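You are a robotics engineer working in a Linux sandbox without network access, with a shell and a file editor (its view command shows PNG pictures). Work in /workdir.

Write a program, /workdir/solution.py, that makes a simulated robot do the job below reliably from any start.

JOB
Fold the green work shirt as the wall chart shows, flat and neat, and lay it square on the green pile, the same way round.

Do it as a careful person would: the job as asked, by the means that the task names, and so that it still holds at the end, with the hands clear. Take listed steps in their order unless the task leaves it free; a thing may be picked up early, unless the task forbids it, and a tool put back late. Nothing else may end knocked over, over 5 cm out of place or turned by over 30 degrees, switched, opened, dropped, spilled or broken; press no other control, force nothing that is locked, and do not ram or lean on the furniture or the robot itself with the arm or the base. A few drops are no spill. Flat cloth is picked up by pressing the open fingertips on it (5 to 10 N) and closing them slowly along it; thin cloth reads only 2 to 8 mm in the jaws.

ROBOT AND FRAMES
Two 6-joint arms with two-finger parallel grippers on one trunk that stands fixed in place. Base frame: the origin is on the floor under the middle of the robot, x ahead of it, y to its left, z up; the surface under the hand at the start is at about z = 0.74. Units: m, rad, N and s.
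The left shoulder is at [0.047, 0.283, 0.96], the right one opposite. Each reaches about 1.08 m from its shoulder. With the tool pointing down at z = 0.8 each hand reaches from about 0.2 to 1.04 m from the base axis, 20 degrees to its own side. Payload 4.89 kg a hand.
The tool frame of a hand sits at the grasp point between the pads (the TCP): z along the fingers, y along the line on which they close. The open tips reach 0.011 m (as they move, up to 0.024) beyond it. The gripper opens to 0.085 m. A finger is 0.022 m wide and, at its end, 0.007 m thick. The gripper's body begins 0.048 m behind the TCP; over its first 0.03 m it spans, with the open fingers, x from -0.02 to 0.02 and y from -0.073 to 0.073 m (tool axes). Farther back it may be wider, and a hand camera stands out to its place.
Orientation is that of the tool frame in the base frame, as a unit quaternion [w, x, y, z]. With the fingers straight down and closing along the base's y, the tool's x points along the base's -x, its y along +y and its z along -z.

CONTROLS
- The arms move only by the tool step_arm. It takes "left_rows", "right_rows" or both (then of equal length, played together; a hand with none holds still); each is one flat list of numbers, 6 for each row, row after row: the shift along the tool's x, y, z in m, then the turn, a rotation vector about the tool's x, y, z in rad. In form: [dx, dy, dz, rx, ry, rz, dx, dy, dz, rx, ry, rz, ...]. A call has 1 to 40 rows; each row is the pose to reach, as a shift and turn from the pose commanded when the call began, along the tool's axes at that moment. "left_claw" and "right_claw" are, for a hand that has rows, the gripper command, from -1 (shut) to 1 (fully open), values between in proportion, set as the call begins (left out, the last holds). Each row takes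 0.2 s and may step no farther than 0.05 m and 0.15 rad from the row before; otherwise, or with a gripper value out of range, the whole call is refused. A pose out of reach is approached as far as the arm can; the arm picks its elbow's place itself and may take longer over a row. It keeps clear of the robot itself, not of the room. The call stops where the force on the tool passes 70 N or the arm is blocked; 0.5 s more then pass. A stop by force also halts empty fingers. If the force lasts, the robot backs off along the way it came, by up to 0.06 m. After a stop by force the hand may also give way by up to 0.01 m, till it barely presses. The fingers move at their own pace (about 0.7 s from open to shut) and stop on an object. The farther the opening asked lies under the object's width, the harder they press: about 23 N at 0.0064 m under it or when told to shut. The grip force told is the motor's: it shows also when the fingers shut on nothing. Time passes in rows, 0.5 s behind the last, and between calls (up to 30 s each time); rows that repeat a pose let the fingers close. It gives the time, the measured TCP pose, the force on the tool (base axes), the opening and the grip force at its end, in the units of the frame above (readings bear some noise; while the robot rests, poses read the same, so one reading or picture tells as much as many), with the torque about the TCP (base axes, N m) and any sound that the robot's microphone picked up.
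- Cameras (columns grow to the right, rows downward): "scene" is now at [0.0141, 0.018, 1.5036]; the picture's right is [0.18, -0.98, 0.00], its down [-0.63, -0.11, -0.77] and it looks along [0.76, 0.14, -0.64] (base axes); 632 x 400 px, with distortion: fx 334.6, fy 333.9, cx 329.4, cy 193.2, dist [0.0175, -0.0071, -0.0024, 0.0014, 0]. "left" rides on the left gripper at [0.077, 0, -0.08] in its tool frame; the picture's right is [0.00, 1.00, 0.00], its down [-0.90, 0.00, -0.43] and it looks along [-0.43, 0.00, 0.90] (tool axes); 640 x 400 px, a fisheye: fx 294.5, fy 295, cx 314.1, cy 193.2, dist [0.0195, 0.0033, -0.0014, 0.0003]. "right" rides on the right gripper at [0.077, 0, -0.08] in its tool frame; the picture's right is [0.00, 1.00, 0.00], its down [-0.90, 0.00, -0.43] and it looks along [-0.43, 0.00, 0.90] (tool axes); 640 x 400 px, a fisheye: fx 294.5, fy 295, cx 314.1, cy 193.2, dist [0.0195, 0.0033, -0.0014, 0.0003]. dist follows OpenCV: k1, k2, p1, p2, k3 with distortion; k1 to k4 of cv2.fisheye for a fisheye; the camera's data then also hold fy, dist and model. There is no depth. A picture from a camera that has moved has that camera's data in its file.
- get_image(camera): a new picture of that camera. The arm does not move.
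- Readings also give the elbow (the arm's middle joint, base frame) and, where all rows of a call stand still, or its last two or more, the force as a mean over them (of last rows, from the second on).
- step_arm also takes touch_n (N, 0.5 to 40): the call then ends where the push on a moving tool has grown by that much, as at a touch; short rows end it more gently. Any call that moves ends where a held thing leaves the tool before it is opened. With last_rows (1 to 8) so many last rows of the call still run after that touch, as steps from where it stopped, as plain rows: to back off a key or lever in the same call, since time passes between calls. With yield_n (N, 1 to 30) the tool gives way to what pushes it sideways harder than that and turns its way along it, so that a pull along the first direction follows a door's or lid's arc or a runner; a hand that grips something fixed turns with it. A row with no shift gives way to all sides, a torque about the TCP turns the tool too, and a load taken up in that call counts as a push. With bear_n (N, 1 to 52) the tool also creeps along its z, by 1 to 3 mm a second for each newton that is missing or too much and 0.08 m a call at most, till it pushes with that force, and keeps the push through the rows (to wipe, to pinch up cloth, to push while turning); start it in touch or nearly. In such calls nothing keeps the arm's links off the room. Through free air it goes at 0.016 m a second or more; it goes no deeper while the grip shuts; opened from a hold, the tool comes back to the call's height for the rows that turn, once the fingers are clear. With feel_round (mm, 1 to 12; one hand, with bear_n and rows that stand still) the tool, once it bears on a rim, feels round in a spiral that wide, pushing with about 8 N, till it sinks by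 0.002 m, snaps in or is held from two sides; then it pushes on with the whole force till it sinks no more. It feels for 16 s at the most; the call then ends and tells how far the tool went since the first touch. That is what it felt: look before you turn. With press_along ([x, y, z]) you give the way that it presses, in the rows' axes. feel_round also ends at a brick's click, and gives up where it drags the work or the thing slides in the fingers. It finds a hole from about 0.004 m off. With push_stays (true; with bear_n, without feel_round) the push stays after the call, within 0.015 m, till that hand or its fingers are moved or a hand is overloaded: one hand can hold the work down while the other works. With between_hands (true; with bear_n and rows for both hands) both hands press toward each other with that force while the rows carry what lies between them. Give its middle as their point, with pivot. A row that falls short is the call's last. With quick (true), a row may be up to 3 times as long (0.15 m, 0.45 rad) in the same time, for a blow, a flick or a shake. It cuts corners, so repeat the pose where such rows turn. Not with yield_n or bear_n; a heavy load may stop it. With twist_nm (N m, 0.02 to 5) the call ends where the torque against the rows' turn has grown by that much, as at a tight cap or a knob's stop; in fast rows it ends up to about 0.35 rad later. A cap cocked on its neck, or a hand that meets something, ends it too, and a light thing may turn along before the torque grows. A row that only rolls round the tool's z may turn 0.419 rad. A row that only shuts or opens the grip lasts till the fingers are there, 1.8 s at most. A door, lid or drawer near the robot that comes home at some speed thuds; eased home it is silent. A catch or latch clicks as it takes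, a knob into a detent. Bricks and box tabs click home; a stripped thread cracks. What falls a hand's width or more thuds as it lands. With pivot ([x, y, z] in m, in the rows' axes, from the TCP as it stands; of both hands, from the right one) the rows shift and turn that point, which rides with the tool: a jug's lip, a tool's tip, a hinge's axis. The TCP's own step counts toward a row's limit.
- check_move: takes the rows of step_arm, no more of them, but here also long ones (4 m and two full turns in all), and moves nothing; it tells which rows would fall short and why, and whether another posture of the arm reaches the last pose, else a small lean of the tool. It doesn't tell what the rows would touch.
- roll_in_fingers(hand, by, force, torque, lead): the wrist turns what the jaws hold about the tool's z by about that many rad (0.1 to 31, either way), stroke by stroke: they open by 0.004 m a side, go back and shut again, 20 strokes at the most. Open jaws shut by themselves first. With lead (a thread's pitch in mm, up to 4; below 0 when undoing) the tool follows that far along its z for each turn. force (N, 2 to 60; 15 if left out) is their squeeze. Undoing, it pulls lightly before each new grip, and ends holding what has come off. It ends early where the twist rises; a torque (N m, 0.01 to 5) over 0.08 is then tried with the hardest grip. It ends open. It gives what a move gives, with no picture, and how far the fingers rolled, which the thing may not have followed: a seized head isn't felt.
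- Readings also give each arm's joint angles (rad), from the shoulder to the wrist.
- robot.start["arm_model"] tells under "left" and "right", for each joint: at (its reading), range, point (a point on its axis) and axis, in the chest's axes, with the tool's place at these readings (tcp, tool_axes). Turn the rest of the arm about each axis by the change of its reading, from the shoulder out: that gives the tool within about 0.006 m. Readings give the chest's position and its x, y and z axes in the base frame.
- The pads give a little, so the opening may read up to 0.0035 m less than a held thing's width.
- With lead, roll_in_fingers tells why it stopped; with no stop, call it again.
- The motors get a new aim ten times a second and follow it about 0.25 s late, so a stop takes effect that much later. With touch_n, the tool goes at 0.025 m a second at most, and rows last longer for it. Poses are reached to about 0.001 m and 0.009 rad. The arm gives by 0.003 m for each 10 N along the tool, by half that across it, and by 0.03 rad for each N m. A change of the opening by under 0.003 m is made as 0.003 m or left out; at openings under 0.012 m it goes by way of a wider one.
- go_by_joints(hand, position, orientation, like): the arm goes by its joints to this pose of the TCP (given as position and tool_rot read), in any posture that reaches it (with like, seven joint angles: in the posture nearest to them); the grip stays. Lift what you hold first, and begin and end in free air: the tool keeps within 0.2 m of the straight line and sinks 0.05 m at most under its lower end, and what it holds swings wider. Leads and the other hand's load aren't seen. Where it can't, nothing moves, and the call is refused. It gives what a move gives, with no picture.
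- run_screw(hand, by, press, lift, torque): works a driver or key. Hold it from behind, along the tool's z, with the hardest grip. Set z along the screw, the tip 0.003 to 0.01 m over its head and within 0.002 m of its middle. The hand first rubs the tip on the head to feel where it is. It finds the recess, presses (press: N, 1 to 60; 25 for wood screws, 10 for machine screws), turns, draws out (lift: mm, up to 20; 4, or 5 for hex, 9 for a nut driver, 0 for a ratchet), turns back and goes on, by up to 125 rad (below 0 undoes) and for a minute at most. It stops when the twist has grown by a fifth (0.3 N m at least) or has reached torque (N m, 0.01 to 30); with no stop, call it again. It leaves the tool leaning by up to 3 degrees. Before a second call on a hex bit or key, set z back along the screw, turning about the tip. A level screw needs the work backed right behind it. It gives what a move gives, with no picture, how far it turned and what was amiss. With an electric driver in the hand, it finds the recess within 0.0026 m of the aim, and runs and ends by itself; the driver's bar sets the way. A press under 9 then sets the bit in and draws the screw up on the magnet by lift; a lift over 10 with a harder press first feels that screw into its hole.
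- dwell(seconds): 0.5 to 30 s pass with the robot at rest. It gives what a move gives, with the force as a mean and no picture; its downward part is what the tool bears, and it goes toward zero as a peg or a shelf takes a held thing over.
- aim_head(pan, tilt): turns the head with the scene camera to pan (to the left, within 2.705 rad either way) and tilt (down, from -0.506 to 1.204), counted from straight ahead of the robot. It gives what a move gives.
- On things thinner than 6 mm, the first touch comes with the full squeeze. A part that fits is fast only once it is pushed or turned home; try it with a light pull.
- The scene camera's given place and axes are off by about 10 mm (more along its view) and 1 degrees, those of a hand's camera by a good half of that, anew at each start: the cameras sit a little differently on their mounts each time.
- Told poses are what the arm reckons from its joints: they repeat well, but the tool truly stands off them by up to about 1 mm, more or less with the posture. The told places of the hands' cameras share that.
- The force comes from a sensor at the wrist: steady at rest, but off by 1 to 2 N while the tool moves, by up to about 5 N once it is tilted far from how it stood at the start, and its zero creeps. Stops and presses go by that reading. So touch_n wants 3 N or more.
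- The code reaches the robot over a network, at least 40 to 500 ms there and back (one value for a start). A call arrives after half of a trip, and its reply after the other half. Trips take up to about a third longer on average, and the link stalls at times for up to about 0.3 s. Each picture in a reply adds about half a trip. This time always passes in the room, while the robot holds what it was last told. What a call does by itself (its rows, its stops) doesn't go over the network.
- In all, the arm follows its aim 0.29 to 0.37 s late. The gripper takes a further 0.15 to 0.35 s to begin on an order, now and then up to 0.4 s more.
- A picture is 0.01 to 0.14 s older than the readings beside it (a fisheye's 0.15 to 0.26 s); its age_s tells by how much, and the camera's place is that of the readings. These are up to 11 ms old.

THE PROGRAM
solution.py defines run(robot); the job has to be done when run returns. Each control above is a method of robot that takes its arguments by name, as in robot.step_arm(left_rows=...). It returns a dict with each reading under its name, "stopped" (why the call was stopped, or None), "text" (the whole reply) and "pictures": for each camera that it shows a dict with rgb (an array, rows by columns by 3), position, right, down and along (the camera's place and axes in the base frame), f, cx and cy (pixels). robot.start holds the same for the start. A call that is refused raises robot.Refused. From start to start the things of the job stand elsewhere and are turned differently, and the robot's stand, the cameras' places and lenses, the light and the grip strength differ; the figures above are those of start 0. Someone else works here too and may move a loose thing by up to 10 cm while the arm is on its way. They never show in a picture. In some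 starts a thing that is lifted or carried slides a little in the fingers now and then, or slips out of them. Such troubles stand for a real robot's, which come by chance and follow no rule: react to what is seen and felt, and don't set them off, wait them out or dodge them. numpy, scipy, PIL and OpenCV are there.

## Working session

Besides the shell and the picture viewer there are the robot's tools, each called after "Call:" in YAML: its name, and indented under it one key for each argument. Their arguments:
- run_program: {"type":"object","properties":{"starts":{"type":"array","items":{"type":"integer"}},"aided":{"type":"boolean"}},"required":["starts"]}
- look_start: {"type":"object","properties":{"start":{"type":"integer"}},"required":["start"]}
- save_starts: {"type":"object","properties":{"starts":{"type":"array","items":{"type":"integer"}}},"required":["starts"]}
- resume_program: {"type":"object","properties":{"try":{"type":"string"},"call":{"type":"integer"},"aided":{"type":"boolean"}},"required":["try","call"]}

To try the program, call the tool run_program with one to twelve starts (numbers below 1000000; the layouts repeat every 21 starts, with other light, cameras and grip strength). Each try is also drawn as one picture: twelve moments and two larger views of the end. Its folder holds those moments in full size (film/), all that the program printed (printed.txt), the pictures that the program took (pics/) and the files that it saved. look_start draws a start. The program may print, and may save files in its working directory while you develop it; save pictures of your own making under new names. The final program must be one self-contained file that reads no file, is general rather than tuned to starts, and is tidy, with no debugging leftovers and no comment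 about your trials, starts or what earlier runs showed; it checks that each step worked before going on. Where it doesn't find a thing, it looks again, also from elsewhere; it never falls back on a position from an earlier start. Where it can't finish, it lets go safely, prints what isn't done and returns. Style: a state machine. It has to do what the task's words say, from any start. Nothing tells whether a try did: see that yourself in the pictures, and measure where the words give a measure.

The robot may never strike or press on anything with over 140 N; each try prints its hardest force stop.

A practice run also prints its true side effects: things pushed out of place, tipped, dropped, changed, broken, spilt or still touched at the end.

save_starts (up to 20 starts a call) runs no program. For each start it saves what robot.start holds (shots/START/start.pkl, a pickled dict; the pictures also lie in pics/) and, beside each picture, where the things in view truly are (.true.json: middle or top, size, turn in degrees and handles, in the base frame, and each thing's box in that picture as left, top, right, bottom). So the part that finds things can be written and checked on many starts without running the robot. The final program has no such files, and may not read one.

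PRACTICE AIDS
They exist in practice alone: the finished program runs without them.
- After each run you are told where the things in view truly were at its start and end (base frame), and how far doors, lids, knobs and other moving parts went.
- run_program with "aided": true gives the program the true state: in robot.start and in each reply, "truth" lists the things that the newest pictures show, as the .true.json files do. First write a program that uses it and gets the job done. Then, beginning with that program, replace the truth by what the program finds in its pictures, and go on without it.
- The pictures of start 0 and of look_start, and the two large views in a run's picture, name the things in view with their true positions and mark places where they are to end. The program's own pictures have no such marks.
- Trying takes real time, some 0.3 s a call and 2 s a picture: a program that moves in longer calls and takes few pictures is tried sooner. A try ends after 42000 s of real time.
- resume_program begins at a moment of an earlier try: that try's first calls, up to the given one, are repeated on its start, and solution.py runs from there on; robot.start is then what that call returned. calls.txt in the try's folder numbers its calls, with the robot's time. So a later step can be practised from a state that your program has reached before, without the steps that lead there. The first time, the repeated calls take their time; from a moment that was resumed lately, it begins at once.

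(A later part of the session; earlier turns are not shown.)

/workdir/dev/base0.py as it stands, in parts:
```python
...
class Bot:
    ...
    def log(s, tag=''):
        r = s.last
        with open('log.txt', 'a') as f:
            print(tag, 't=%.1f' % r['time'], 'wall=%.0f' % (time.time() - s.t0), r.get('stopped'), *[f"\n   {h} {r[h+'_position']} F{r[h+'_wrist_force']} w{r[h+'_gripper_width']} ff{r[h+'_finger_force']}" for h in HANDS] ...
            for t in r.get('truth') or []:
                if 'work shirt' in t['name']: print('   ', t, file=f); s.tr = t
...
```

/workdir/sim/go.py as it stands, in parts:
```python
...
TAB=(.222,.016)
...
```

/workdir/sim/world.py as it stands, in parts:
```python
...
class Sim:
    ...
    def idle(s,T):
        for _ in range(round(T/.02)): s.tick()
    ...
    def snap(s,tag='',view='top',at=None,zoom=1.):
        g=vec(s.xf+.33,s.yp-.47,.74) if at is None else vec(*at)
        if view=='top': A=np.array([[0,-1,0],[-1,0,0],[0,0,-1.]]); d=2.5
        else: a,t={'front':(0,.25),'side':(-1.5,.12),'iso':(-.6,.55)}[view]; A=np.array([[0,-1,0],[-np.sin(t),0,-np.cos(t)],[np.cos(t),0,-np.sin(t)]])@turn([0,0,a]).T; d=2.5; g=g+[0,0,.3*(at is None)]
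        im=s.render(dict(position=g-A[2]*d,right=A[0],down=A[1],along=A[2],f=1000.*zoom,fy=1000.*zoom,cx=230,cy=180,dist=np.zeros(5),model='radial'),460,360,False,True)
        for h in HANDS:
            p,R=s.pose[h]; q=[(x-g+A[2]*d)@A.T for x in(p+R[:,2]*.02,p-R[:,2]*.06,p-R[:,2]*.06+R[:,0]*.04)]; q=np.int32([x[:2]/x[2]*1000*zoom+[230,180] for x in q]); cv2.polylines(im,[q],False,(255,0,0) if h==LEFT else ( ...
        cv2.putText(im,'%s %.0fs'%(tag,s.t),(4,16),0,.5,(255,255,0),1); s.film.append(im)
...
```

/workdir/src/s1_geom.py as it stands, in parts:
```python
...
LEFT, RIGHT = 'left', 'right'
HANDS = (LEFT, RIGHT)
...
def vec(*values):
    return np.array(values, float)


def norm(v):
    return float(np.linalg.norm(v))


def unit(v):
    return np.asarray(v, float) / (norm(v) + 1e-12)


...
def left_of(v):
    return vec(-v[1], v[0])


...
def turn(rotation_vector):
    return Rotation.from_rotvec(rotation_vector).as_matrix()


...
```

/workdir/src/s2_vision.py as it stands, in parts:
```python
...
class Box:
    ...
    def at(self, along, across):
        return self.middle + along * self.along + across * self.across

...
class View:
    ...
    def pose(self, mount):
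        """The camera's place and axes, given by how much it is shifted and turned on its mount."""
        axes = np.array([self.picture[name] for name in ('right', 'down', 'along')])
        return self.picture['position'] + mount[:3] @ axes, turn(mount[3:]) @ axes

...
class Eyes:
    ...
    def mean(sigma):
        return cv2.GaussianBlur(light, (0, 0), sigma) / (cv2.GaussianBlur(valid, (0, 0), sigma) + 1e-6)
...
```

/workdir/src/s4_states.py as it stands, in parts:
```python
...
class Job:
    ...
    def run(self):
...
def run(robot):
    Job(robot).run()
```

```bash
cd /workdir && ls -la sim && cat sim/world.py sim/go.py build.sh
```

```text
total 76
drwxr-xr-x 2 agent agent  4096 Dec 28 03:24 .
drwxr-xr-x 9 agent agent  4096 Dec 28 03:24 ..
-rw-r--r-- 1 agent agent  3390 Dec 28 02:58 cloth.py
-rw-r--r-- 1 agent agent  2753 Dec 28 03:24 go.py
-rw-r--r-- 1 agent agent  8932 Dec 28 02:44 jit.py
-rw-r--r-- 1 agent agent  5700 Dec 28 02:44 kern.py
-rw-r--r-- 1 agent agent 19233 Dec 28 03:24 world.py
-rw-r--r-- 1 agent agent  1782 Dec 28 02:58 x0.py
-rw-r--r-- 1 agent agent  2284 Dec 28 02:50 x1.py
-rw-r--r-- 1 agent agent  2100 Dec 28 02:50 x2.py
-rw-r--r-- 1 agent agent  2112 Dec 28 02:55 x3.py
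-rw-r--r-- 1 agent agent  1060 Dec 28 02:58 x4.py
import sys,json,pickle,os,numpy as np,cv2
from cloth import *
exec(open('/workdir/src/s1_geom.py').read())
exec(open('/workdir/dev/vis0.py').read())
def rays(c,W,H):
    u,v=np.meshgrid(np.arange(W),np.arange(H)); x,y=(u-c['cx'])/c['f'],(v-c['cy'])/c['fy']; k=c['dist']
    if c['model']=='fisheye':
        r=np.hypot(x,y)+1e-9; t=r.copy()
        for _ in range(4): t=r/(1+t*t*(k[0]+t*t*(k[1]+t*t*(k[2]+t*t*k[3]))))
        return np.dstack([x/r*np.sin(t),y/r*np.sin(t),np.cos(t)]).astype('f4')
    p=cv2.undistortPoints(np.dstack([x,y]).reshape(-1,1,2),np.eye(3),np.array(k)).reshape(H,W,2); d=np.dstack([p,x*0+1])
    return (d/np.linalg.norm(d,axis=2,keepdims=True)).astype('f4')
def tube(a,b,r,n=8):
    a,b=np.array(a,float),np.array(b,float); d=unit(b-a); e=unit(np.cross(d,[.31,.17,.9])); g=np.cross(d,e); L=norm(b-a); m=max(2,int(L/.06)+1)
    prof=[(-r,0),(-.7*r,.7*r)]+[(L*k/(m-1),r) for k in range(m)]+[(L+.7*r,.7*r),(L+r,0)]; an=np.arange(n)*2*np.pi/n
    P=np.vstack([a+d*t+q*(np.outer(np.cos(an),e)+np.outer(np.sin(an),g)) for t,q in prof])
    return P,np.array([t for i in range(len(prof)-1) for j in range(n) for t in([i*n+j,i*n+(j+1)%n,i*n+n+j],[i*n+(j+1)%n,i*n+n+(j+1)%n,i*n+n+j])])
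def slab(c,R,hs,st=.03):
    P=[];T=[];o=0
    for ax in range(3):
        i,j=(ax+1)%3,(ax+2)%3; a,b=[np.linspace(-hs[k],hs[k],int(2*hs[k]/st)+2) for k in(i,j)]
        for sg in(-1,1):
            q=np.zeros((len(a),len(b),3)); q[...,ax]=sg*hs[ax]; q[...,i]=a[:,None]; q[...,j]=b; k=np.arange(len(a)*len(b)).reshape(len(a),-1)+o
            T+=[np.stack([k[:-1,:-1],k[1:,:-1],k[1:,1:]],-1).reshape(-1,3),np.stack([k[:-1,:-1],k[1:,1:],k[:-1,1:]],-1).reshape(-1,3)]; P.append(q.reshape(-1,3)); o+=k.size
    return np.vstack(P)@R.T+c,np.vstack(T)
COL=np.array([[0,0,0],[72,104,78],[72,104,78],[35,33,33],[200,200,200],[90,130,205],[200,60,55],[230,230,225],[60,60,70],[42,62,45]],'f4')
def shade(P,T):
    N=np.zeros_like(P); fn=np.cross(P[T[:,1]]-P[T[:,0]],P[T[:,2]]-P[T[:,0]])
    for k in range(3): np.add.at(N,T[:,k],fn)
    return .5+.55*abs(N@unit([-.35,.45,.8]))/(np.linalg.norm(N,axis=1)+1e-12)
HEAP={}
def heap(par,seed):
    fn='/tmp/heap_%s_%d.npy'%('_'.join('%s%g'%k for k in sorted(par.items())),seed)
    if not os.path.exists(fn):
        rg=np.random.RandomState(seed); c=Cloth(**par); c.x[:,2]=.745; c.set_boxes([([0,0,.64],[2,2,.1],0,.5)]); k=c.at(rg.uniform(.01,.05)*(1 if seed<100 else -1),rg.uniform(.50,.54)); c.w[k]=0
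        for v,T in(((0,0,.5),1.3),((0,0,0),1),((0,0,-.2),2.2),((.11,rg.uniform(-.02,.02),-.1),1.7)):
            c.v[k,:3]=v
            for _ in range(round(T/.02)): c.frame()
        c.w[k]=1
        for _ in range(60): c.frame()
        x=c.x.copy(); x[:,:2]-=(x[:,:2].max(0)+x[:,:2].min(0))/2; np.save(fn,x)
    return np.load(fn)
class Sim:
    class Refused(Exception): pass
    def __init__(s,n,out=None,seed=None,par={},bias=1.,mut=.5):
        seed=n if seed is None else seed; s.rg=rg=np.random.RandomState(seed); s.out=out; s.t=0; s.warn=[]; s.film=[]; s.ncall=0; s.slips=[]; s.taut=-1
        st=pickle.load(open(f'/workdir/shots/{n%21}/start.pkl','rb')); T={}
        for cam in('scene','left','right'): T.update({t['name']:t for t in json.load(open(f'/workdir/shots/{n%21}/pics/000_{cam}.true.json'))['things'] if t['name'] not in T or t['centre'][2]>T[t['name']]['centre'][2]})
        T.setdefault('folded green shirt',{1:dict(centre=[.705,-.725],yaw=-92),6:dict(centre=[.657,-.5],yaw=-100)}.get(n%21))
        cl=T['red clamp']['centre']; s.xf,s.yp=cl[0]-.26,cl[1]-.021; s.yw=s.yp-1.054; p=T['folded green shirt']; s.pile=(vec(*p['centre'][:2]),np.radians(p['yaw']+90)); s.mut=mut
        s.parts=[(vec(s.xf+a,s.yp+b,.75),r,k) for a,b,r,k in((.26,.021,.018,6),(.14,.021,.016,7),(.08,.091,.024,7),(.195,.091,.022,8),(.32,.091,.018,7))]; s.rub=np.zeros(5)
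        s.par={'Lb':.014,'mu':.35,'th':.0033,**par}; s.c=c=Cloth(**s.par); sh=T['green work shirt']; a=angle_of(vec(*sh['neck'][:2])-sh['centre'][:2])
        c.x[:,:3]=heap(s.par,seed%7+(100 if seed>=1000 else 0))[:,:3]@turn([0,0,a]).T+[*sh['centre'][:2],0]; s.boxes(); s.quiet=99
        s.cams={k:{q:v for q,v in st['pictures'][k].items() if q!='rgb'} for k in st['pictures']}; s.ray={}
        s.err={k:(rg.randn(3)*.0035*bias*(1.7 if k=='scene' else 1),turn(rg.randn(3)*.006*bias*(1.7 if k=='scene' else 1))) for k in s.cams}
        s.head=st['head pan, tilt']; s.cmd={h:(vec(*st[h+'_position']),tool_frame(0.)) for h in HANDS}; s.f1=dict(s.cmd); s.pose=dict(s.cmd)
        s.wid={h:.085 for h in HANDS}; s.goal=dict(s.wid); s.gt={h:0 for h in HANDS}; s.grip={h:None for h in HANDS}; s.minw={h:0 for h in HANDS}; s.lost=False
        s.wood=cv2.GaussianBlur(rg.randn(1500,1500).astype('f4'),(0,0),5,sigmaY=1.5)*.35+1; s.pilemesh=None
        s.start=s.reply(pictures={k:s.picture(k) for k in s.cams})
    def boxes(s):
        s.c.set_boxes([([s.xf+.5,0,.70],[.5,2,.04],0,s.mut),([*s.pile[0],.73],[.172,.14,.049],s.pile[1],.6),([s.xf+1,0,1],[.2,2,1],0,.3),([.5,s.yw-.2,1],[1,.2,1],0,.3),([-.13,0,.4],[.3,.6,.4],0,.3)]+[(p-[0,0,.02],[r,r,.03],0,.4) for p,r,k in s.parts])
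    def say(s,m):
        if not any(w.split(' @')[0]==m.split(' @')[0] for w in s.warn[-6:]): s.warn.append('%s @%.1f'%(m,s.t))
    def ground(s,p):
        d=(p[:2]-s.pile[0])@turn([0,0,s.pile[1]])[:2,:2]
        return .779 if abs(d[0])<.175 and abs(d[1])<.143 else .74 if p[0]>s.xf else 0
    def press(s,h,pose=None):
        p,R=pose or s.pose[h]; F=0
        for sg in(-1,1):
            t=p+R@[0,sg*(s.wid[h]/2+.003),.024-.013*(s.wid[h]/.085)**2]; g=s.ground(t)
            if t[2]<g+.04 and not s.grip[h]:
                k=(np.hypot(*(s.c.x[:,:2]-t[:2]).T)<.015)&(s.c.x[:,2]<g+.16); lay=[]
                for u in s.c.uv[k]:
                    if all(norm(u-v)>.032 for v in lay): lay.append(u)
                g+=min(len(lay)*.0028,.02)
            F=max(F,(g-t[2])/.0003)
        return F
    def close(s,h):
        p,R=s.pose[h]; c=s.c; a=s.wid[h]/2+.003; tip=p+R@[0,0,.024-.013*(s.wid[h]/.085)**2]; F=s.press(h)
        if F>1:
            ey=unit(R[:,1]*[1,1,0]); ex=np.cross(ey,[0,0,-1]); Q=np.c_[ex,ey,[0,0,1]]; tip[2]=s.ground(tip); l=(c.x[:,:3]-tip)@Q
            k=np.where((abs(l[:,0])<.0115)&(abs(l[:,1])<a+.003)&(l[:,2]<.13)&(l[:,2]>-.004)&(c.w>0))[0]
            if len(k) and np.ptp(l[k,1])>.008:
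                l=l[k]; l[:,2]=np.minimum(l[:,2],.012+.3*(l[:,2]-.012)); s.grip[h]=dict(k=k,l=l,a=a,Q=R.T@Q,o=R.T@(tip-p),x0=(c.x[k,:3]-p)@R); c.w[k]=0
                s.minw[h]=min(.0015+.0005*len(k),.02)
    def tick(s):
        c=s.c; busy=False; s.t+=.02
        for h in HANDS:
            for src,dst in((s.cmd,s.f1),(s.f1,s.pose)):
                (p,R),(p0,R0)=src[h],dst[h]
                if norm(p-p0)>2e-5 or abs(R-R0).max()>1e-4: dst[h]=(p0+(p-p0)*.24,R0@turn(turn_between(R0,R)*.24)); busy|=bool(s.grip[h])
            if s.t>s.gt[h]:
                w=s.wid[h]; g=max(s.goal[h],s.minw[h])
                if s.goal[h]<.01 and w>.012 and not s.grip[h] and s.gt[h]>=0: s.close(h); s.gt[h]=-1; g=s.minw[h]
                s.wid[h]=w+np.clip(g-w,-.0016,.0024); busy|=w!=s.wid[h] and bool(s.grip[h])
                if s.grip[h] and s.goal[h]>.012 and s.wid[h]>s.minw[h]+.006: s.drop(h)
            G=s.grip[h]
            if G and s.slips and s.t>s.slips[0] and s.pose[h][0][2]>.85: s.slips.pop(0); s.drop(h); s.lost=True; s.say('SLIP'); G=None
            if G:
                u=np.clip((s.wid[h]-s.minw[h])/(2*G['a']-.006-s.minw[h]),0,1); cs=.13+.87*u; sn=np.sqrt(1-cs*cs); l=G['l']; y=np.clip(l[:,1]/G['a'],-1,1)
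                q=np.c_[l[:,0],l[:,1]*cs+np.clip(y*3,-1,1)*l[:,2]*sn*.7,(1-abs(y))*G['a']*sn+l[:,2]*(cs+.3*sn)]@G['Q'].T+G['o']; q=q+(G['x0']-q)*max(0,4*u-3)
                p,R=s.pose[h]; c.v[G['k'],:3]=(p+q@R.T-c.x[G['k'],:3])/.02
        if all(s.grip.values()):
            a,b=[s.grip[h]['k'] for h in HANDS]; ex=(np.linalg.norm(c.x[a][:,None,:3]-c.x[b][:,:3],axis=2)-np.linalg.norm(c.uv[a][:,None]-c.uv[b],axis=2)).max(); s.taut=ex
            if ex>.02: s.say('overstretch %d'%(ex*100))
            if ex>.035: s.drop(RIGHT); s.lost=True
        if busy: s.quiet=0
        if s.quiet<25:
            c.imp[:]=0; c.near=.13 if all(s.grip.values()) and min(s.pose[h][0][2] for h in HANDS)>1.4 else c.h*1.05; c.frame(); v=np.linalg.norm(c.v,axis=1); s.quiet=s.quiet+1 if v.mean()<.012 and np.percentile(v,98)<.05 else 0
            s.rub+=np.hypot(*c.imp[15::3,:2].T)*.02
    def pull(s):
        return float(np.clip(1.2+330*(s.taut+.004),0,60)) if all(s.grip.values()) else 0.
    def drop(s,h): s.c.w[s.grip[h]['k']]=1; s.grip[h]=None; s.minw[h]=0; s.quiet=0
    def idle(s,T):
        for _ in range(round(T/.02)): s.tick()
    def shape(s,h,pose=None):
        p,R=pose or s.pose[h]; return [x[0] for x in arm_shape(h,p+FINGERTIP*R[:,2],R[None])]
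    def check(s):
        B={}
        for h in HANDS:
            b,d,sw,roll=s.shape(h,s.cmd[h]); B[h]=b; r=BALL_RADII-.004
            if d>.815: s.say(f'{h} REACH')
            if abs(sw)>.97: s.say(f'{h} wrist singular')
            if abs(roll)>3.05: s.say(f'{h} ROLL limit')
            if (b[:-1,2]-r[:-1]<[s.ground(q) for q in b[:-1]]).any(): s.say(f'{h} HITS table/pile')
            if (b[:,0]+r>s.xf+.8).any() or (b[:,1]-r<s.yw).any(): s.say(f'{h} HITS wall')
            if ((b[:,1]+r>s.yp+.18)&(b[:,0]+r>s.xf+.42)&(b[:,0]-r<s.xf+.62)&(b[:,2]-r<.96)).any(): s.say(f'{h} HITS sign')
            if ((b[:,0]-r<.17)&(b[:,2]-r<.8)).any(): s.say(f'{h} HITS platform')
            for p,q,k in s.parts:
                if (np.linalg.norm(b-p,axis=1)<r+q).any() or norm(s.cmd[h][0]-p-[0,0,.015])<q+.02: s.say(f'{h} HITS part')
        if (np.linalg.norm(B[LEFT][:,None]-B[RIGHT],axis=2)-r-r[:,None]).min()<0: s.say('ARMS COLLIDE')
    def step_arm(s,quick=False,bear_n=None,touch_n=None,press_along=None,**k):
        rows={h:np.reshape(k[h+'_rows'],(-1,6)) for h in HANDS if h+'_rows' in k}; m=3 if quick else 1; n=len(next(iter(rows.values()))); assert 1<=n<=40 and not(quick and bear_n)
        for r in rows.values():
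            q=np.vstack([np.zeros(6),r]); assert len(r)==n and np.linalg.norm(np.diff(q[:,:3],axis=0),axis=1).max()<=.05*m+1e-9,'shift'
            assert all(norm(turn_between(turn(a[3:]),turn(b[3:])))<=.15*m+1e-9 for a,b in zip(q,q[1:])),'turn'
        s.idle(.2); s.lost=False; s.ncall+=1; o=dict(s.cmd); stop=None
        if bear_n:
            for _ in range(150):
                go=[h for h in rows if abs(s.press(h,s.cmd[h])-bear_n)>1]
                if not go: break
                for h in go:
                    p,R=s.cmd[h]; s.cmd[h]=(p+R@(vec(0,0,1) if press_along is None else vec(*press_along))*(.0004 if s.press(h,s.cmd[h])<bear_n else -.0004),R)
                s.tick()
            s.idle(.2); o=dict(s.cmd)
        for h in rows:
            if h+'_claw' in k:
                g=(k[h+'_claw']+1)*.0425
                if g!=s.goal[h]: s.goal[h]=g; s.gt[h]=s.t+.3
        for i in range(n):
            a=dict(s.cmd); b={h:(o[h][0]+o[h][1]@r[i,:3],o[h][1]@turn(r[i,3:])) for h,r in rows.items()}; rv={h:turn_between(a[h][1],b[h][1]) for h in rows}
            N=max(10,int(max(norm(b[h][0]-a[h][0]) for h in rows)/.0005)) if touch_n else 10
            for j in range(1,N+1):
                for h in rows: s.cmd[h]=(a[h][0]+(b[h][0]-a[h][0])*j/N,a[h][1]@turn(rv[h]*j/N))
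                s.tick()
                if touch_n and (max(s.press(h,s.cmd[h]) for h in rows)>touch_n or s.pull()>touch_n-1.5): stop='touch'; break
            if i==0 and not any(r[0].any() and abs(r[0]).max()>1e-6 for r in rows.values()) and any(h+'_claw' in k for h in rows):
                while any(abs(s.wid[h]-max(s.goal[h],s.minw[h]))>1e-6 for h in rows): s.tick()
            s.check()
            for h in rows:
                if s.press(h)>30: s.say(f'{h} presses hard')
            if s.lost: stop='the held thing left the tool'
            if stop: break
        s.idle(.7); return s.reply(stopped=stop)
    def check_move(s,**k): return s.reply()
    def dwell(s,seconds): s.idle(seconds+.4); return s.reply()
    def aim_head(s,pan,tilt): s.head=[pan,tilt]; s.idle(1.2); return s.reply()
    def get_image(s,camera): s.idle(.24); p=s.picture(camera); s.idle(.26); return s.reply(pictures={camera:p})
    def reply(s,**k):
        r={'stopped':None,'time':s.t,'head pan, tilt':s.head,'pictures':{},'text':'',**k}
        for h in HANDS:
            p,R=s.pose[h]; q=Rotation.from_matrix(R).as_quat(); F=s.press(h)
            r.update({h+'_position':list((p+[0,0,min(F,30)*.0003]).round(4)),h+'_tool_rot':list(q[[3,0,1,2]].round(3)),h+'_gripper_width':round(s.wid[h],4),h+'_finger_force':20.*(s.goal[h]<.01),h+'_wrist_force':list(vec(0,0,F-(.8 if s.grip[h] else 0))+s.pull()*unit(s.pose[OTHER[h]][0]-p))})
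        return r
    def meshes(s,arms=True):
        c=s.c; M=[(c.x[:,:3].astype(float),c.T,1,c.uv)]
        if s.pilemesh is None:
            k=((abs(c.uv[:,0])<.152)&(c.uv[:,1]>.297))[c.T].all(1); uv=np.clip(c.uv,[-.14,.315],[.14,1]); R=turn([0,0,s.pile[1]])
            s.pilemesh=[(np.c_[uv[:,1]-.495,-uv[:,0],uv[:,0]*0+.779]@R.T+[*s.pile[0],0],c.T[k],2,uv),(*slab(vec(*s.pile[0],.758)-R[:,0]*.022,R,[.156,.139,.018]),9,None),(*slab(vec(*s.pile[0],.75)-R[:,0]*.02,R,[.16,.143,.009]),9,None),(*slab(vec(s.xf+.205,s.yp+.4,.741),np.eye(3),[.17,.245,.001]),5,None),(*slab(vec(s.xf+.47,s.yp+.39,.845),turn([0,.35,0]),[.002,.2,.11]),7,None),(*slab(vec(-.03,0,.79),np.eye(3),[.2,.6,.01],.08),8,None)]+[(*slab(p,np.eye(3),[r*.8,r,.01]),k,None) for p,r,k in s.parts]
        M+=s.pilemesh
        for h in HANDS if arms else():
            b=s.shape(h)[0]; p,R=s.pose[h]; w=s.wid[h]/2; e=.024-.013*(w/.0425)**2
            M+=[(*tube(b[i],b[j],r),k,None) for i,j,r,k in((0,2,.055,4),(2,3,.06,5),(3,7,.04,4),(7,9,.04,5),(9,10,.04,8),(10,12,.036,8))]+[(*slab(p-R[:,2]*.085,R,[.018,.04,.035],.02),3,None)]
            for g in(-1,1): M+=[(*slab(p+R@[0,g*(w+.0035),e-.022],R,[.011,.0035,.022],.012),3,None),(*tube(p+R@[0,g*(w+.018),e-.048],p+R@[0,g*.04,-.085],.012),3,None)]
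        return M
    def render(s,c,W,H,arms=True,debug=False):
        key=(c['f'],W)
        if key not in s.ray: s.ray[key]=rays(c,W,H)
        D=s.ray[key]@np.array([c['right'],c['down'],c['along']],'f4'); o=c['position'].astype('f4'); zb=np.full((H,W),9,'f4'); im=np.zeros((H,W,3),'f4')+[74,70,57]
        for ax,val,col in((0,s.xf+.8,[165,155,142]),(1,s.yw,[150,142,130]),(2,.74,None)):
            t=(val-o[ax])/(D[...,ax]+1e-9); X,Y=o[0]+t*D[...,0],o[1]+t*D[...,1]; k=(t>0)&(t<zb)
            if col is None: k&=(X>s.xf)&(Y<s.yp+.85); col=(cv2.remap(s.wood,(Y*500+750).astype('f4'),(X*500).astype('f4'),1)[k][:,None]*np.array([170,139,106],'f4'))
            zb[k]=t[k]; im[k]=col
        out=np.zeros((H,W,4),'f4'); Ps=[];As=[];Ts=[];n=0
        for P,T,k,uv in s.meshes(arms): Ps.append(P); Ts.append(T+n); n+=len(P); As.append(np.c_[P[:,:2]*0 if uv is None else uv,shade(P,T),np.full(len(P),k)])
        P=np.vstack(Ps); d=P-c['position']; r=np.linalg.norm(d,axis=1)
        if c['model']=='fisheye':
            x,y,z=d@c['right'],d@c['down'],d@c['along']; q=np.hypot(x,y)+1e-9; t=np.arctan2(q,z); k=c['dist']; g=t*(1+t*t*(k[0]+t*t*(k[1]+t*t*k[2])))/q; u,v=x*g*c['f']+c['cx'],y*g*c['fy']+c['cy']; r[t>1.5]=-1
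        else: u,v=project(c,P); r[(u==-1)&(v==-1)]=-1
        T=np.ascontiguousarray(np.vstack(Ts),'i4'); raster(f4(np.c_[u,v,r]),f4(np.vstack(As)),T,T.size,zb,out,W,H)
        m=out[...,3]!=0; a=out[m]; k=np.round(abs(a[:,3])).astype(int); col=COL[k]; x,y=a[:,0],a[:,1]-.479; r=np.hypot(x,y); front=a[:,3]<0
        col[((k==1)&front|(k==2))&(r<.052+.009*np.sin(12*np.arctan2(y,x)))&((r>.022)|(r<.009))]=[205,195,168]
        if debug: col[(k==1)&~front]=[70,120,150]; col[k==2]=[120,120,60]; col[(k==1)&((a[:,1]<.012)|(abs(abs(x)-.143)<.002))]*=1.6
        im[m]=col*a[:,2:3]
        if debug: e=cv2.dilate(zb,np.ones((3,3)))-zb; im[(e>.0028)&m&(e>.006*zb)]*=.55
        else:
            if c['model']=='fisheye': im[s.ray[key][...,2]<np.cos(1.13)]=0
            im=cv2.GaussianBlur(im,(0,0),.7)+s.rg.standard_normal((H,W,1))*2
        return np.clip(im,0,255).astype('u1')
    def picture(s,k):
        c=dict(s.cams[k])
        if k=='scene':
            a,t=s.head; R=turn([0,0,a]); c['position']=R@[.02,0,0]+[0,0,1.503]; A=np.array([[0,-1,0],[-np.sin(t),0,-np.cos(t)],[np.cos(t),0,-np.sin(t)]])@R.T
        else: p,R=s.pose[k]; c['position']=p+R@[.077,0,-.08]; A=np.array([[0,1,0],[-.9027,0,-.4302],[-.4302,0,.9027]])@R.T
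        c['right'],c['down'],c['along']=A; t=dict(c); e,E=s.err[k]; t['position']=c['position']+e@A; t['right'],t['down'],t['along']=E@A
        c['rgb']=s.render(t,632 if k=='scene' else 640,400)
        if s.out and s.t>0 and os.environ.get('PICS'): cv2.imwrite('%s/%03d_%s.png'%(s.out,s.ncall,k),c['rgb'][...,::-1])
        return c
    def snap(s,tag='',view='top',at=None,zoom=1.):
        g=vec(s.xf+.33,s.yp-.47,.74) if at is None else vec(*at)
        if view=='top': A=np.array([[0,-1,0],[-1,0,0],[0,0,-1.]]); d=2.5
        else: a,t={'front':(0,.25),'side':(-1.5,.12),'iso':(-.6,.55)}[view]; A=np.array([[0,-1,0],[-np.sin(t),0,-np.cos(t)],[np.cos(t),0,-np.sin(t)]])@turn([0,0,a]).T; d=2.5; g=g+[0,0,.3*(at is None)]
        im=s.render(dict(position=g-A[2]*d,right=A[0],down=A[1],along=A[2],f=1000.*zoom,fy=1000.*zoom,cx=230,cy=180,dist=np.zeros(5),model='radial'),460,360,False,True)
        for h in HANDS:
            p,R=s.pose[h]; q=[(x-g+A[2]*d)@A.T for x in(p+R[:,2]*.02,p-R[:,2]*.06,p-R[:,2]*.06+R[:,0]*.04)]; q=np.int32([x[:2]/x[2]*1000*zoom+[230,180] for x in q]); cv2.polylines(im,[q],False,(255,0,0) if h==LEFT else (255,0,255),2)
        cv2.putText(im,'%s %.0fs'%(tag,s.t),(4,16),0,.5,(255,255,0),1); s.film.append(im)
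    def score(s):
        x=s.c.x; R=turn([0,0,s.pile[1]])[:2,:2]; uv=s.c.uv; a,b,n=s.c.at(0,.35),s.c.at(0,.6),s.c.at(0,.652); yaw=angle_of(x[b]-x[a]); q=(x[:,:2]-s.pile[0])@R
        ed=np.array([-.18-q[:,0].min(),q[:,0].max()-.18,-.143-q[:,1].min(),q[:,1].max()-.143])*1000; (_,wh,an)=cv2.minAreaRect(x[:,:2].copy()); hull=cv2.contourArea(cv2.convexHull(x[:,:2].copy()))
        k=(abs(uv[:,0])<.1)&(uv[:,1]>.35); top=np.median(x[k,2]); up=x[k,2].mean()>x[(abs(uv[:,0])<.1)&(uv[:,1]<.27),2].mean()
        ok=up and abs(ed).max()<25 and abs(min(wh)-.286)<.025 and abs(max(wh)-.36)<.025 and abs(wrap(yaw-s.pile[1]))<.3 and x[:,2].max()-top<.019 and hull/wh[0]/wh[1]>.88
        return '%s up=%d size %.0fx%.0f fill %.2f edges(n,f,r,l) %s yaw %.1f collar %.0f bump %.0f t=%.0f rub %s'%('OK ' if ok else 'BAD',up,min(wh)*1000,max(wh)*1000,hull/wh[0]/wh[1],ed.round(),np.degrees(wrap(yaw-s.pile[1])),q[n,1]*1000,(x[:,2].max()-top)*1000,s.t,s.rub.max().round(3))
def sheet(ims,fn,cols=4):
    ims=list(ims)
    while len(ims)%cols: ims.append(ims[0]*0)
    cv2.imwrite(fn,np.vstack([np.hstack(ims[i:i+cols]) for i in range(0,len(ims),cols)])[...,::-1])
if __name__=='__main__':
    import time
    t=time.time(); s=Sim(10); print(time.time()-t,np.ptp(s.c.x,axis=0)); t=time.time(); s.picture('left'); print(time.time()-t)
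    for v in('top','front','side','iso'): s.snap(v,v)
    sheet([cv2.resize(s.start['pictures'][k]['rgb'][::g,::g],(460,360)) for k,g in(('scene',1),('left',-1),('right',-1))]+s.film,'/workdir/pics/a.png')
"""go.py start [key=value ...]: run the built program in my simulator"""
import sys,time,subprocess,traceback,io,contextlib
from world import *
def trial(n,cheat=True,slips=(),seed=None,par={},over={},verbose=True,film=True,mut=.5):
    G={}; exec(compile(''.join(open('/workdir/src/'+f).read() for f in('s1_geom.py','s2_vision.py','s3_motion.py','s4_states.py')),'/workdir/built.py','exec'),G); G.update(over)
    out='/tmp/sim%d'%n; os.makedirs(out,exist_ok=True); s=Sim(n,out=out,seed=seed,par=par,mut=mut); s.slips=list(slips); J=G['Job']; job=J(s); log=[]
    def wrapstate(name):
        f=getattr(J,name)
        def g(self,*a):
            if verbose: print('%6.1f %s'%(s.t,name))
            log.append(name)
            try: return f(self,*a)
            finally:
                if film: s.snap(name)
        g.__name__=name; setattr(J,name,g)
    for name in 'survey take_heap take_tail toss lay_half_folded take_second_corner hang_by_hem swap_hands take_fold_line_at_hem take_fold_line_at_shoulder lay_face_down fold_second_side fold_hem_up turn_over square_up put_down'.split():
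        if hasattr(J,name): wrapstate(name)
    st=G['Arms'].stretch
    def stretch(self,most):
        r=st(self,most)
        if verbose: print('       stretch %.3f'%r,{h:s.c.uv[s.grip[h]['k']].mean(0).round(3) for h in HANDS if s.grip[h]})
        if film: s.snap('stretch','front')
        return r
    G['Arms'].stretch=stretch
    if cheat:
        close=s.close; done=set()
        def cl(h):
            if log[-1]=='take_heap' and h not in done:
                done.add(h); c=s.c; p,R=s.pose[h]; uv=np.array(TAB if h==LEFT else (0,.52)); k=np.where(np.linalg.norm(c.uv-uv,axis=1)<.02)[0]
                l=np.c_[(c.uv[k]-uv)@turn([0,0,.78])[:2,:2]*.6,np.zeros(len(k))]; Q=np.c_[np.cross(R[:,1],[0,0,-1]),R[:,1],[0,0,1]]
                s.grip[h]=dict(k=k,l=l,a=.025,Q=R.T@Q,o=vec(0,0,.022),x0=(c.x[k,:3]-p)@R); c.w[k]=0; s.minw[h]=.004
            else: close(h)
        s.close=cl
    t=time.time()
    try: job.run()
    except Exception: traceback.print_exc()
    r=job.room
    if verbose: print('room',np.round([r.front-s.xf,r.back-s.xf-.8,r.wall-s.yw,r.left-s.yp,r.tall-s.yp],3),'pile',r.pile and (r.pile.middle-s.pile[0]).round(3),r.pile and round(r.pile.angle-s.pile[1],3))
    s.idle(1); print(n,s.score(),'wall %.0f'%(time.time()-t),s.warn,flush=True); s.snap('end',at=(*s.pile[0],.74),zoom=2); s.snap('end','iso',at=(*s.pile[0],.78),zoom=2)
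    sheet(s.film[-24:],'/workdir/pics/s%d.png'%n,4 if len(s.film)<=16 else 5); return s,job,G
TAB=(.222,.016)
if __name__=='__main__':
    subprocess.run('/workdir/build.sh'); kw={a.split('=')[0]:eval(a.split('=',1)[1]) for a in sys.argv[2:]}
    for n in eval('['+sys.argv[1]+']'): trial(n,**kw)
#!/bin/bash
# build.sh [debug]
cd /workdir; cat src/s1_geom.py src/s2_vision.py src/s3_motion.py src/s4_states.py > /workdir/built.py
if [ "$1" = debug ]; then cat built.py src/s9_debug.py > solution.py; elif [ "$1" = final ]; then cp built.py solution.py; fi
```

View /workdir/pics/s19.png

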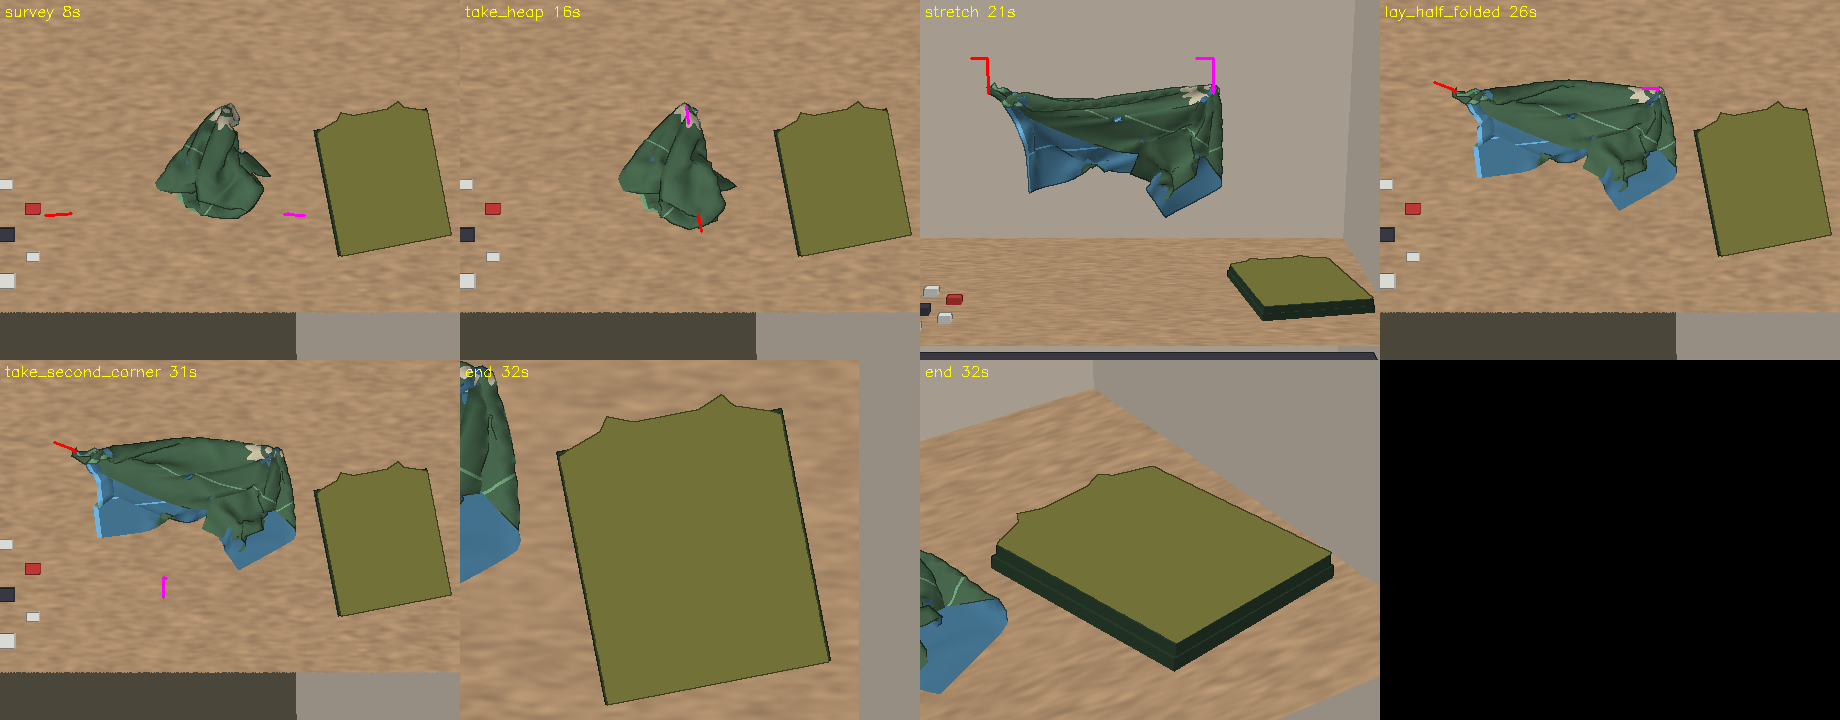

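```bash
cd /workdir/sim && cat cloth.py && sed -n 1,200p ../dev/v1.py && ls ../runs ../runs/005_start19 ../runs/005_start19/pics && cat ../runs/005_start19/calls.txt | head -60
```

```text
import numpy as np, cv2
from scipy.spatial import Delaunay
from kern import *
HALF=np.array([[.2375,0],[.2375,.40],[.283,.375],[.36,.495],[.2375,.595],[.085,.648],[.072,.665],[.04,.652]])
OUT=np.vstack([HALF,(HALF*[-1,1])[::-1]])
def mesh(h):
    P=[]
    for a,b in zip(OUT,np.roll(OUT,-1,0)):
        n=max(1,round(np.linalg.norm(b-a)/h)); P+=[a+(b-a)*k/n for k in range(n)]
    c=(OUT*1000).astype('f4'); hx=.475/round(.475/h)
    for j,y in enumerate(np.arange(0,.7,h*.866)):
        for x in np.arange(-40,40)*hx-.2375+(j%2)*hx/2:
            if cv2.pointPolygonTest(c,(x*1000,y*1000),True)>h*480: P.append([x,y])
    P=np.array(P); T=Delaunay(P).simplices
    u,v=P[T[:,1]]-P[T[:,0]],P[T[:,2]]-P[T[:,0]]; ar=u[:,0]*v[:,1]-u[:,1]*v[:,0]
    k=np.array([cv2.pointPolygonTest(c,tuple(P[t].mean(0)*1000),True)>.5 for t in T])&(abs(ar)>1e-6)
    T=T[k]; T[ar[k]<0]=T[ar[k]<0][:,::-1]
    return P,T
def f4(a): return np.ascontiguousarray(np.c_[a,np.zeros((len(a),4-a.shape[1]))],'f4')
class Cloth:
    def __init__(s,h=.0165,Lb=.02,mu=.5,th=.0036,dt=.000667,damp=1.5):
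        s.uv,T=mesh(h); s.T=np.ascontiguousarray(T,'i4'); s.n=n=len(s.uv); s.h=h; s.mu=mu; s.th=th; s.dt=dt; s.damp=damp
        s.r=f4(s.uv); s.x=s.r.copy(); s.p=s.x.copy(); s.v=s.x*0; s.w=np.ones(n,'f4'); rg=np.random.RandomState(0)
        ed={}
        for t in T:
            for k in range(3): ed.setdefault(tuple(sorted((t[k],t[k-1]))),[]).append(t[k-2])
        E=list(ed); rg.shuffle(E); s.E=np.array(E,'i4'); s.L=np.linalg.norm(s.uv[s.E[:,0]]-s.uv[s.E[:,1]],axis=1).astype('f4')
        cot=lambda u,v:(u@v)/abs(u[0]*v[1]-u[1]*v[0]); B=[];K=[];A=[]; U=s.uv; av=cv2.contourArea(OUT.astype('f4'))/n
        for a,b in E:
            if len(ed[a,b])==2:
                c,d=ed[a,b]; e=U[b]-U[a]; c1,c2,c3,c4=cot(e,U[c]-U[a]),cot(e,U[d]-U[a]),cot(-e,U[c]-U[b]),cot(-e,U[d]-U[b])
                k=np.array([c3+c4,c1+c2,-c1-c3,-c2-c4]); ar=(e@e)/2*(1/(c1+c3)+1/(c2+c4))
                B.append([a,b,c,d]); K.append(k); A.append(1/(k@k+av*ar/(9.81*Lb**3*dt*dt)))
        s.B=np.array(B,'i4'); s.Bk=np.array(K,'f4'); s.Ba=np.array(A,'f4')
        s.head=np.zeros(32768,'i4'); s.nxt=np.zeros(n,'i4'); s.pr=np.zeros(400000,'i4'); s.ci=np.zeros(800000,'i4'); s.cv=np.zeros((400000,4),'f4')
        s.set_boxes([]); s.near=h*1.05
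    def set_boxes(s,bs):
        o=[]
        for c,hs,yaw,mu in bs:
            r=min(.012,min(hs)); o+=[[*c,0],[*(np.array(hs)-r),r+s.th/2],[np.cos(yaw),np.sin(yaw),mu,0]]
        s.bx=np.array(o,'f4').reshape(-1,4); s.imp=s.bx*0
    def frame(s):
        m=broad(s.x,s.r,s.n,s.T,s.T.size,s.head,s.nxt,s.pr,399990,s.th+.007,s.near**2,s.w); ns=round(.004/s.dt)
        for k in range(5):
            s.nc=narrow(s.x,s.w,s.T,s.pr,m,s.ci,s.cv,s.th+.0025)
            steps(ns,s.x,s.p,s.v,s.w,s.n,s.E,s.L,len(s.E),s.B,s.Bk,s.Ba,len(s.B),s.ci,s.cv,s.nc,s.bx,len(s.bx),s.dt,1-s.damp*s.dt,s.th,s.mu,s.imp)
        s.m=m
    def at(s,a,l): return int(np.argmin(np.hypot(s.uv[:,0]-a,s.uv[:,1]-l)))
if __name__=='__main__':
    import time
    c=Cloth(); print(c.n,len(c.T)); c.x[:,2]=.745; c.set_boxes([([0,0,.64],[2,2,.1],0,.5)]); k=c.at(0,.53); c.w[k]=0
    for vz,T in ((.3,2.5),(0,2),(-.15,4.8),(0,2)):
        c.v[k]=[0,0,vz,0]; t=time.time()
        for _ in range(round(T/.02)): c.frame()
        print((time.time()-t)/T,c.m//2,c.nc//2,c.x.min(0),c.x.max(0),abs(c.v).max(),abs(c.v).mean())
import sys,glob,json,time; sys.path.insert(0,'/workdir/dev')
from util import load,save
exec(open('/workdir/src/s1_geom.py').read()+open('/workdir/src/s2_vision.py').read())
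def views_of(d,pat='*'):
    V=[];W={}
    for f in sorted(glob.glob(d+f'/pics/{pat}_left.png')+glob.glob(d+f'/pics/{pat}_right.png')):
        cam=f[:-4].split('_')[-1]; v=View(cam,load(f[:-4]),np.zeros(6),W.get(cam)); W[cam]=v.wood; v.name=f.split('/')[-1][:-4]; V.append(v)
    return V
PAL=np.array([[0,0,0],[200,140,70],[0,200,0],[255,255,255]],'u1')
if __name__=='__main__':
    ims=[]
    for n in (19,16,7,10):
        V=views_of(f'runs/005_start{n}')
        ims.append(np.hstack([cv2.resize(PAL[v.kinds][::-1,::-1],(384,240),interpolation=cv2.INTER_AREA) for v in V[:5]]))
        for sub in (V,V[:5],V[2:]):
            M={h:np.zeros(6) for h in HANDS}
            for v in sub: v.remount(M[v.camera])
            t=time.time(); ok=calibrate(sub,M); print(n,len(sub),ok,'%.1fs'%(time.time()-t),(M['left']*1000).round(1),(M['right']*1000).round(1))
    save('a',np.vstack(ims))
../runs:
003_start0
004_start13
004_start15
004_start3
005_start0
005_start10
005_start13
005_start14
005_start15
005_start16
005_start19
005_start3
005_start4
005_start5
005_start6
005_start7

../runs/005_start19:
calls.txt
film
film.png
log.txt
pics
printed.txt
solution.py

../runs/005_start19/pics:
000_left.json
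000_left.png
000_right.json
000_right.png
000_scene.json
000_scene.png
003_left.json
003_left.png
010_right.json
010_right.png
016_scene.json
016_scene.png
021_left.json
021_left.png
027_scene.json
027_scene.png
033_right.json
033_right.png
034_left.json
034_left.png
039_scene.json
039_scene.png
044_right.json
044_right.png
045_left.json
045_left.png
1 1.3 s aim_head
2 4.6 s step_arm
3 4.9 s get_image
4 7.3 s step_arm
5 10.6 s step_arm
6 13.9 s step_arm
7 16.9 s step_arm
8 17.1 s get_image
9 20.2 s step_arm
10 23.1 s step_arm
11 26.0 s step_arm
12 26.3 s get_image
13 30.5 s step_arm
14 32.2 s step_arm
15 34.4 s step_arm
16 34.6 s get_image
17 37.3 s step_arm
18 39.2 s step_arm
19 43.1 s step_arm
20 43.4 s get_image
21 49.8 s step_arm
22 53.2 s step_arm
23 56.6 s step_arm
24 56.9 s get_image
25 57.3 s get_image
26 60.2 s step_arm
27 66.9 s step_arm
28 70.4 s step_arm
29 70.7 s get_image
30 75.7 s step_arm
31 78.7 s step_arm
32 82.1 s step_arm
33 82.4 s get_image
34 82.8 s get_image
```

```bash
cd /workdir/sim && python - <<'E'
s=open('go.py').read()
a=s.index("    st=G['Arms'].stretch"); b=s.index("    t=time.time()\n    try: job.run()")
s=s[:a]+'''    st=G['Arms'].stretch; fresh=[]
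    def regrip(h,uv):
        c=s.c; p,R=s.pose[h]; k=np.where(np.linalg.norm(c.uv-uv,axis=1)<.018)[0]
        l=np.c_[(c.uv[k]-uv)@turn([0,0,.78])[:2,:2]*.6,np.zeros(len(k))]; Q=np.c_[np.cross(R[:,1],[0,0,-1]),R[:,1],[0,0,1]]
        s.grip[h]=dict(k=k,l=l,a=.025,Q=R.T@Q,o=vec(0,0,.022),x0=(c.x[k,:3]-p)@R); c.w[k]=0; s.minw[h]=.004
    def stretch(self,most):
        if cheat and log[-1]=='lay_half_folded' and not fresh:
            fresh.append(1); c=s.c; a,b=vec(*TAB),vec(0,.50); c.w[:]=1; c.v[:]=0
            pl,pr=[s.pose[h][0]+s.pose[h][1][:,2]*.018 for h in HANDS]; e=unit(b-a); t=(c.uv-a)@e/norm(b-a); r=(c.uv-a)@left_of(e)
            E=pr-pl; N=unit(np.cross([0,0,1],E)); c.x[:,:3]=pl+t[:,None]*E+np.clip(r*8,-1,1)[:,None]*N*.03+np.outer(-abs(r)-.11*np.sin(np.pi*np.clip(t,0,1)),[0,0,1]); c.p[:]=c.x
            for h,uv in((LEFT,a),(RIGHT,b)):
                k=np.where(np.linalg.norm(c.uv-uv,axis=1)<.018)[0]; p,R=s.pose[h]; c.w[k]=0; q=(c.x[k,:3]-p)@R
                s.grip[h]=dict(k=k,fixed=q); s.minw[h]=s.wid[h]=.004
            s.quiet=0; t0=s.t; s.idle(1.5); s.t=t0
        r=st(self,most)
        if verbose: print('       stretch %.3f'%r,{h:s.c.uv[s.grip[h]['k']].mean(0).round(3) for h in HANDS if s.grip[h]})
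        if film: s.snap('stretch','front')
        return r
    G['Arms'].stretch=stretch
    if cheat:
        close=s.close; done=set()
        def cl(h):
            if log[-1]=='take_heap' and h not in done:
                done.add(h); c=s.c; p,R=s.pose[h]; k=np.argsort(np.linalg.norm(c.x[:,:3]-p,axis=1))[:3] if h==RIGHT else np.array([c.at(*TAB)])
                s.grip[h]=dict(k=k,fixed=(c.x[k,:3]-p)@R*.3+[0,0,.012]); c.w[k]=0; s.minw[h]=.004
            else: close(h)
        s.close=cl
'''+s[b:]
open('go.py','w').write(s)
w=open('world.py').read()
w=w.replace("""            if G:
                u=np.clip(""","""            if G and 'fixed' in G: p,R=s.pose[h]; c.v[G['k'],:3]=np.clip((p+G['fixed']@R.T-c.x[G['k'],:3])/.02,-1.5,1.5)
            elif G:
                u=np.clip(""")
open('world.py','w').write(w)
E
python go.py 19
```

```text
   0.0 survey
   7.8 take_heap
  15.8 lay_half_folded
       stretch 0.525 {'left': array([0.224, 0.015]), 'right': array([-0. ,  0.5])}
  26.6 take_second_corner
  35.8 hang_by_hem
       stretch 0.415 {'left': array([0.224, 0.015]), 'right': array([-0.222,  0.022])}
hang_by_hem: the chest faces the robot
Not done: the shirt does not lie folded and square on the pile.
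room [-0.    -0.01   0.02   0.002  0.172] pile [-0.009 -0.003] 0.008
19 BAD up=0 size 79x509 fill 0.67 edges(n,f,r,l) [-162.  -88. -300.  522.] yaw -88.7 collar 338 bump 476 t=41 rub 0.0 wall 8 []
```

```bash
cd /workdir/sim && sed -i 's/^TAB=(.222,.016)/TAB=(-.222,.016)/' go.py && python go.py 19
```

```text
   0.0 survey
   7.8 take_heap
  15.8 lay_half_folded
       stretch 0.525 {'left': array([-0.224,  0.015]), 'right': array([-0. ,  0.5])}
  26.6 take_second_corner
  35.8 hang_by_hem
       stretch 0.417 {'left': array([-0.224,  0.015]), 'right': array([0.221, 0.024])}
  47.8 take_fold_line_at_hem
  58.1 take_fold_line_at_shoulder
take_fold_line_at_shoulder: the shoulder does not lie open
Not done: the shirt does not lie folded and square on the pile.
room [-0.    -0.01   0.02   0.002  0.172] pile [-0.009 -0.003] 0.008
19 BAD up=1 size 365x647 fill 0.76 edges(n,f,r,l) [ 142.   84. -317.  524.] yaw -28.1 collar 310 bump 49 t=64 rub 0.0 wall 14 []
```

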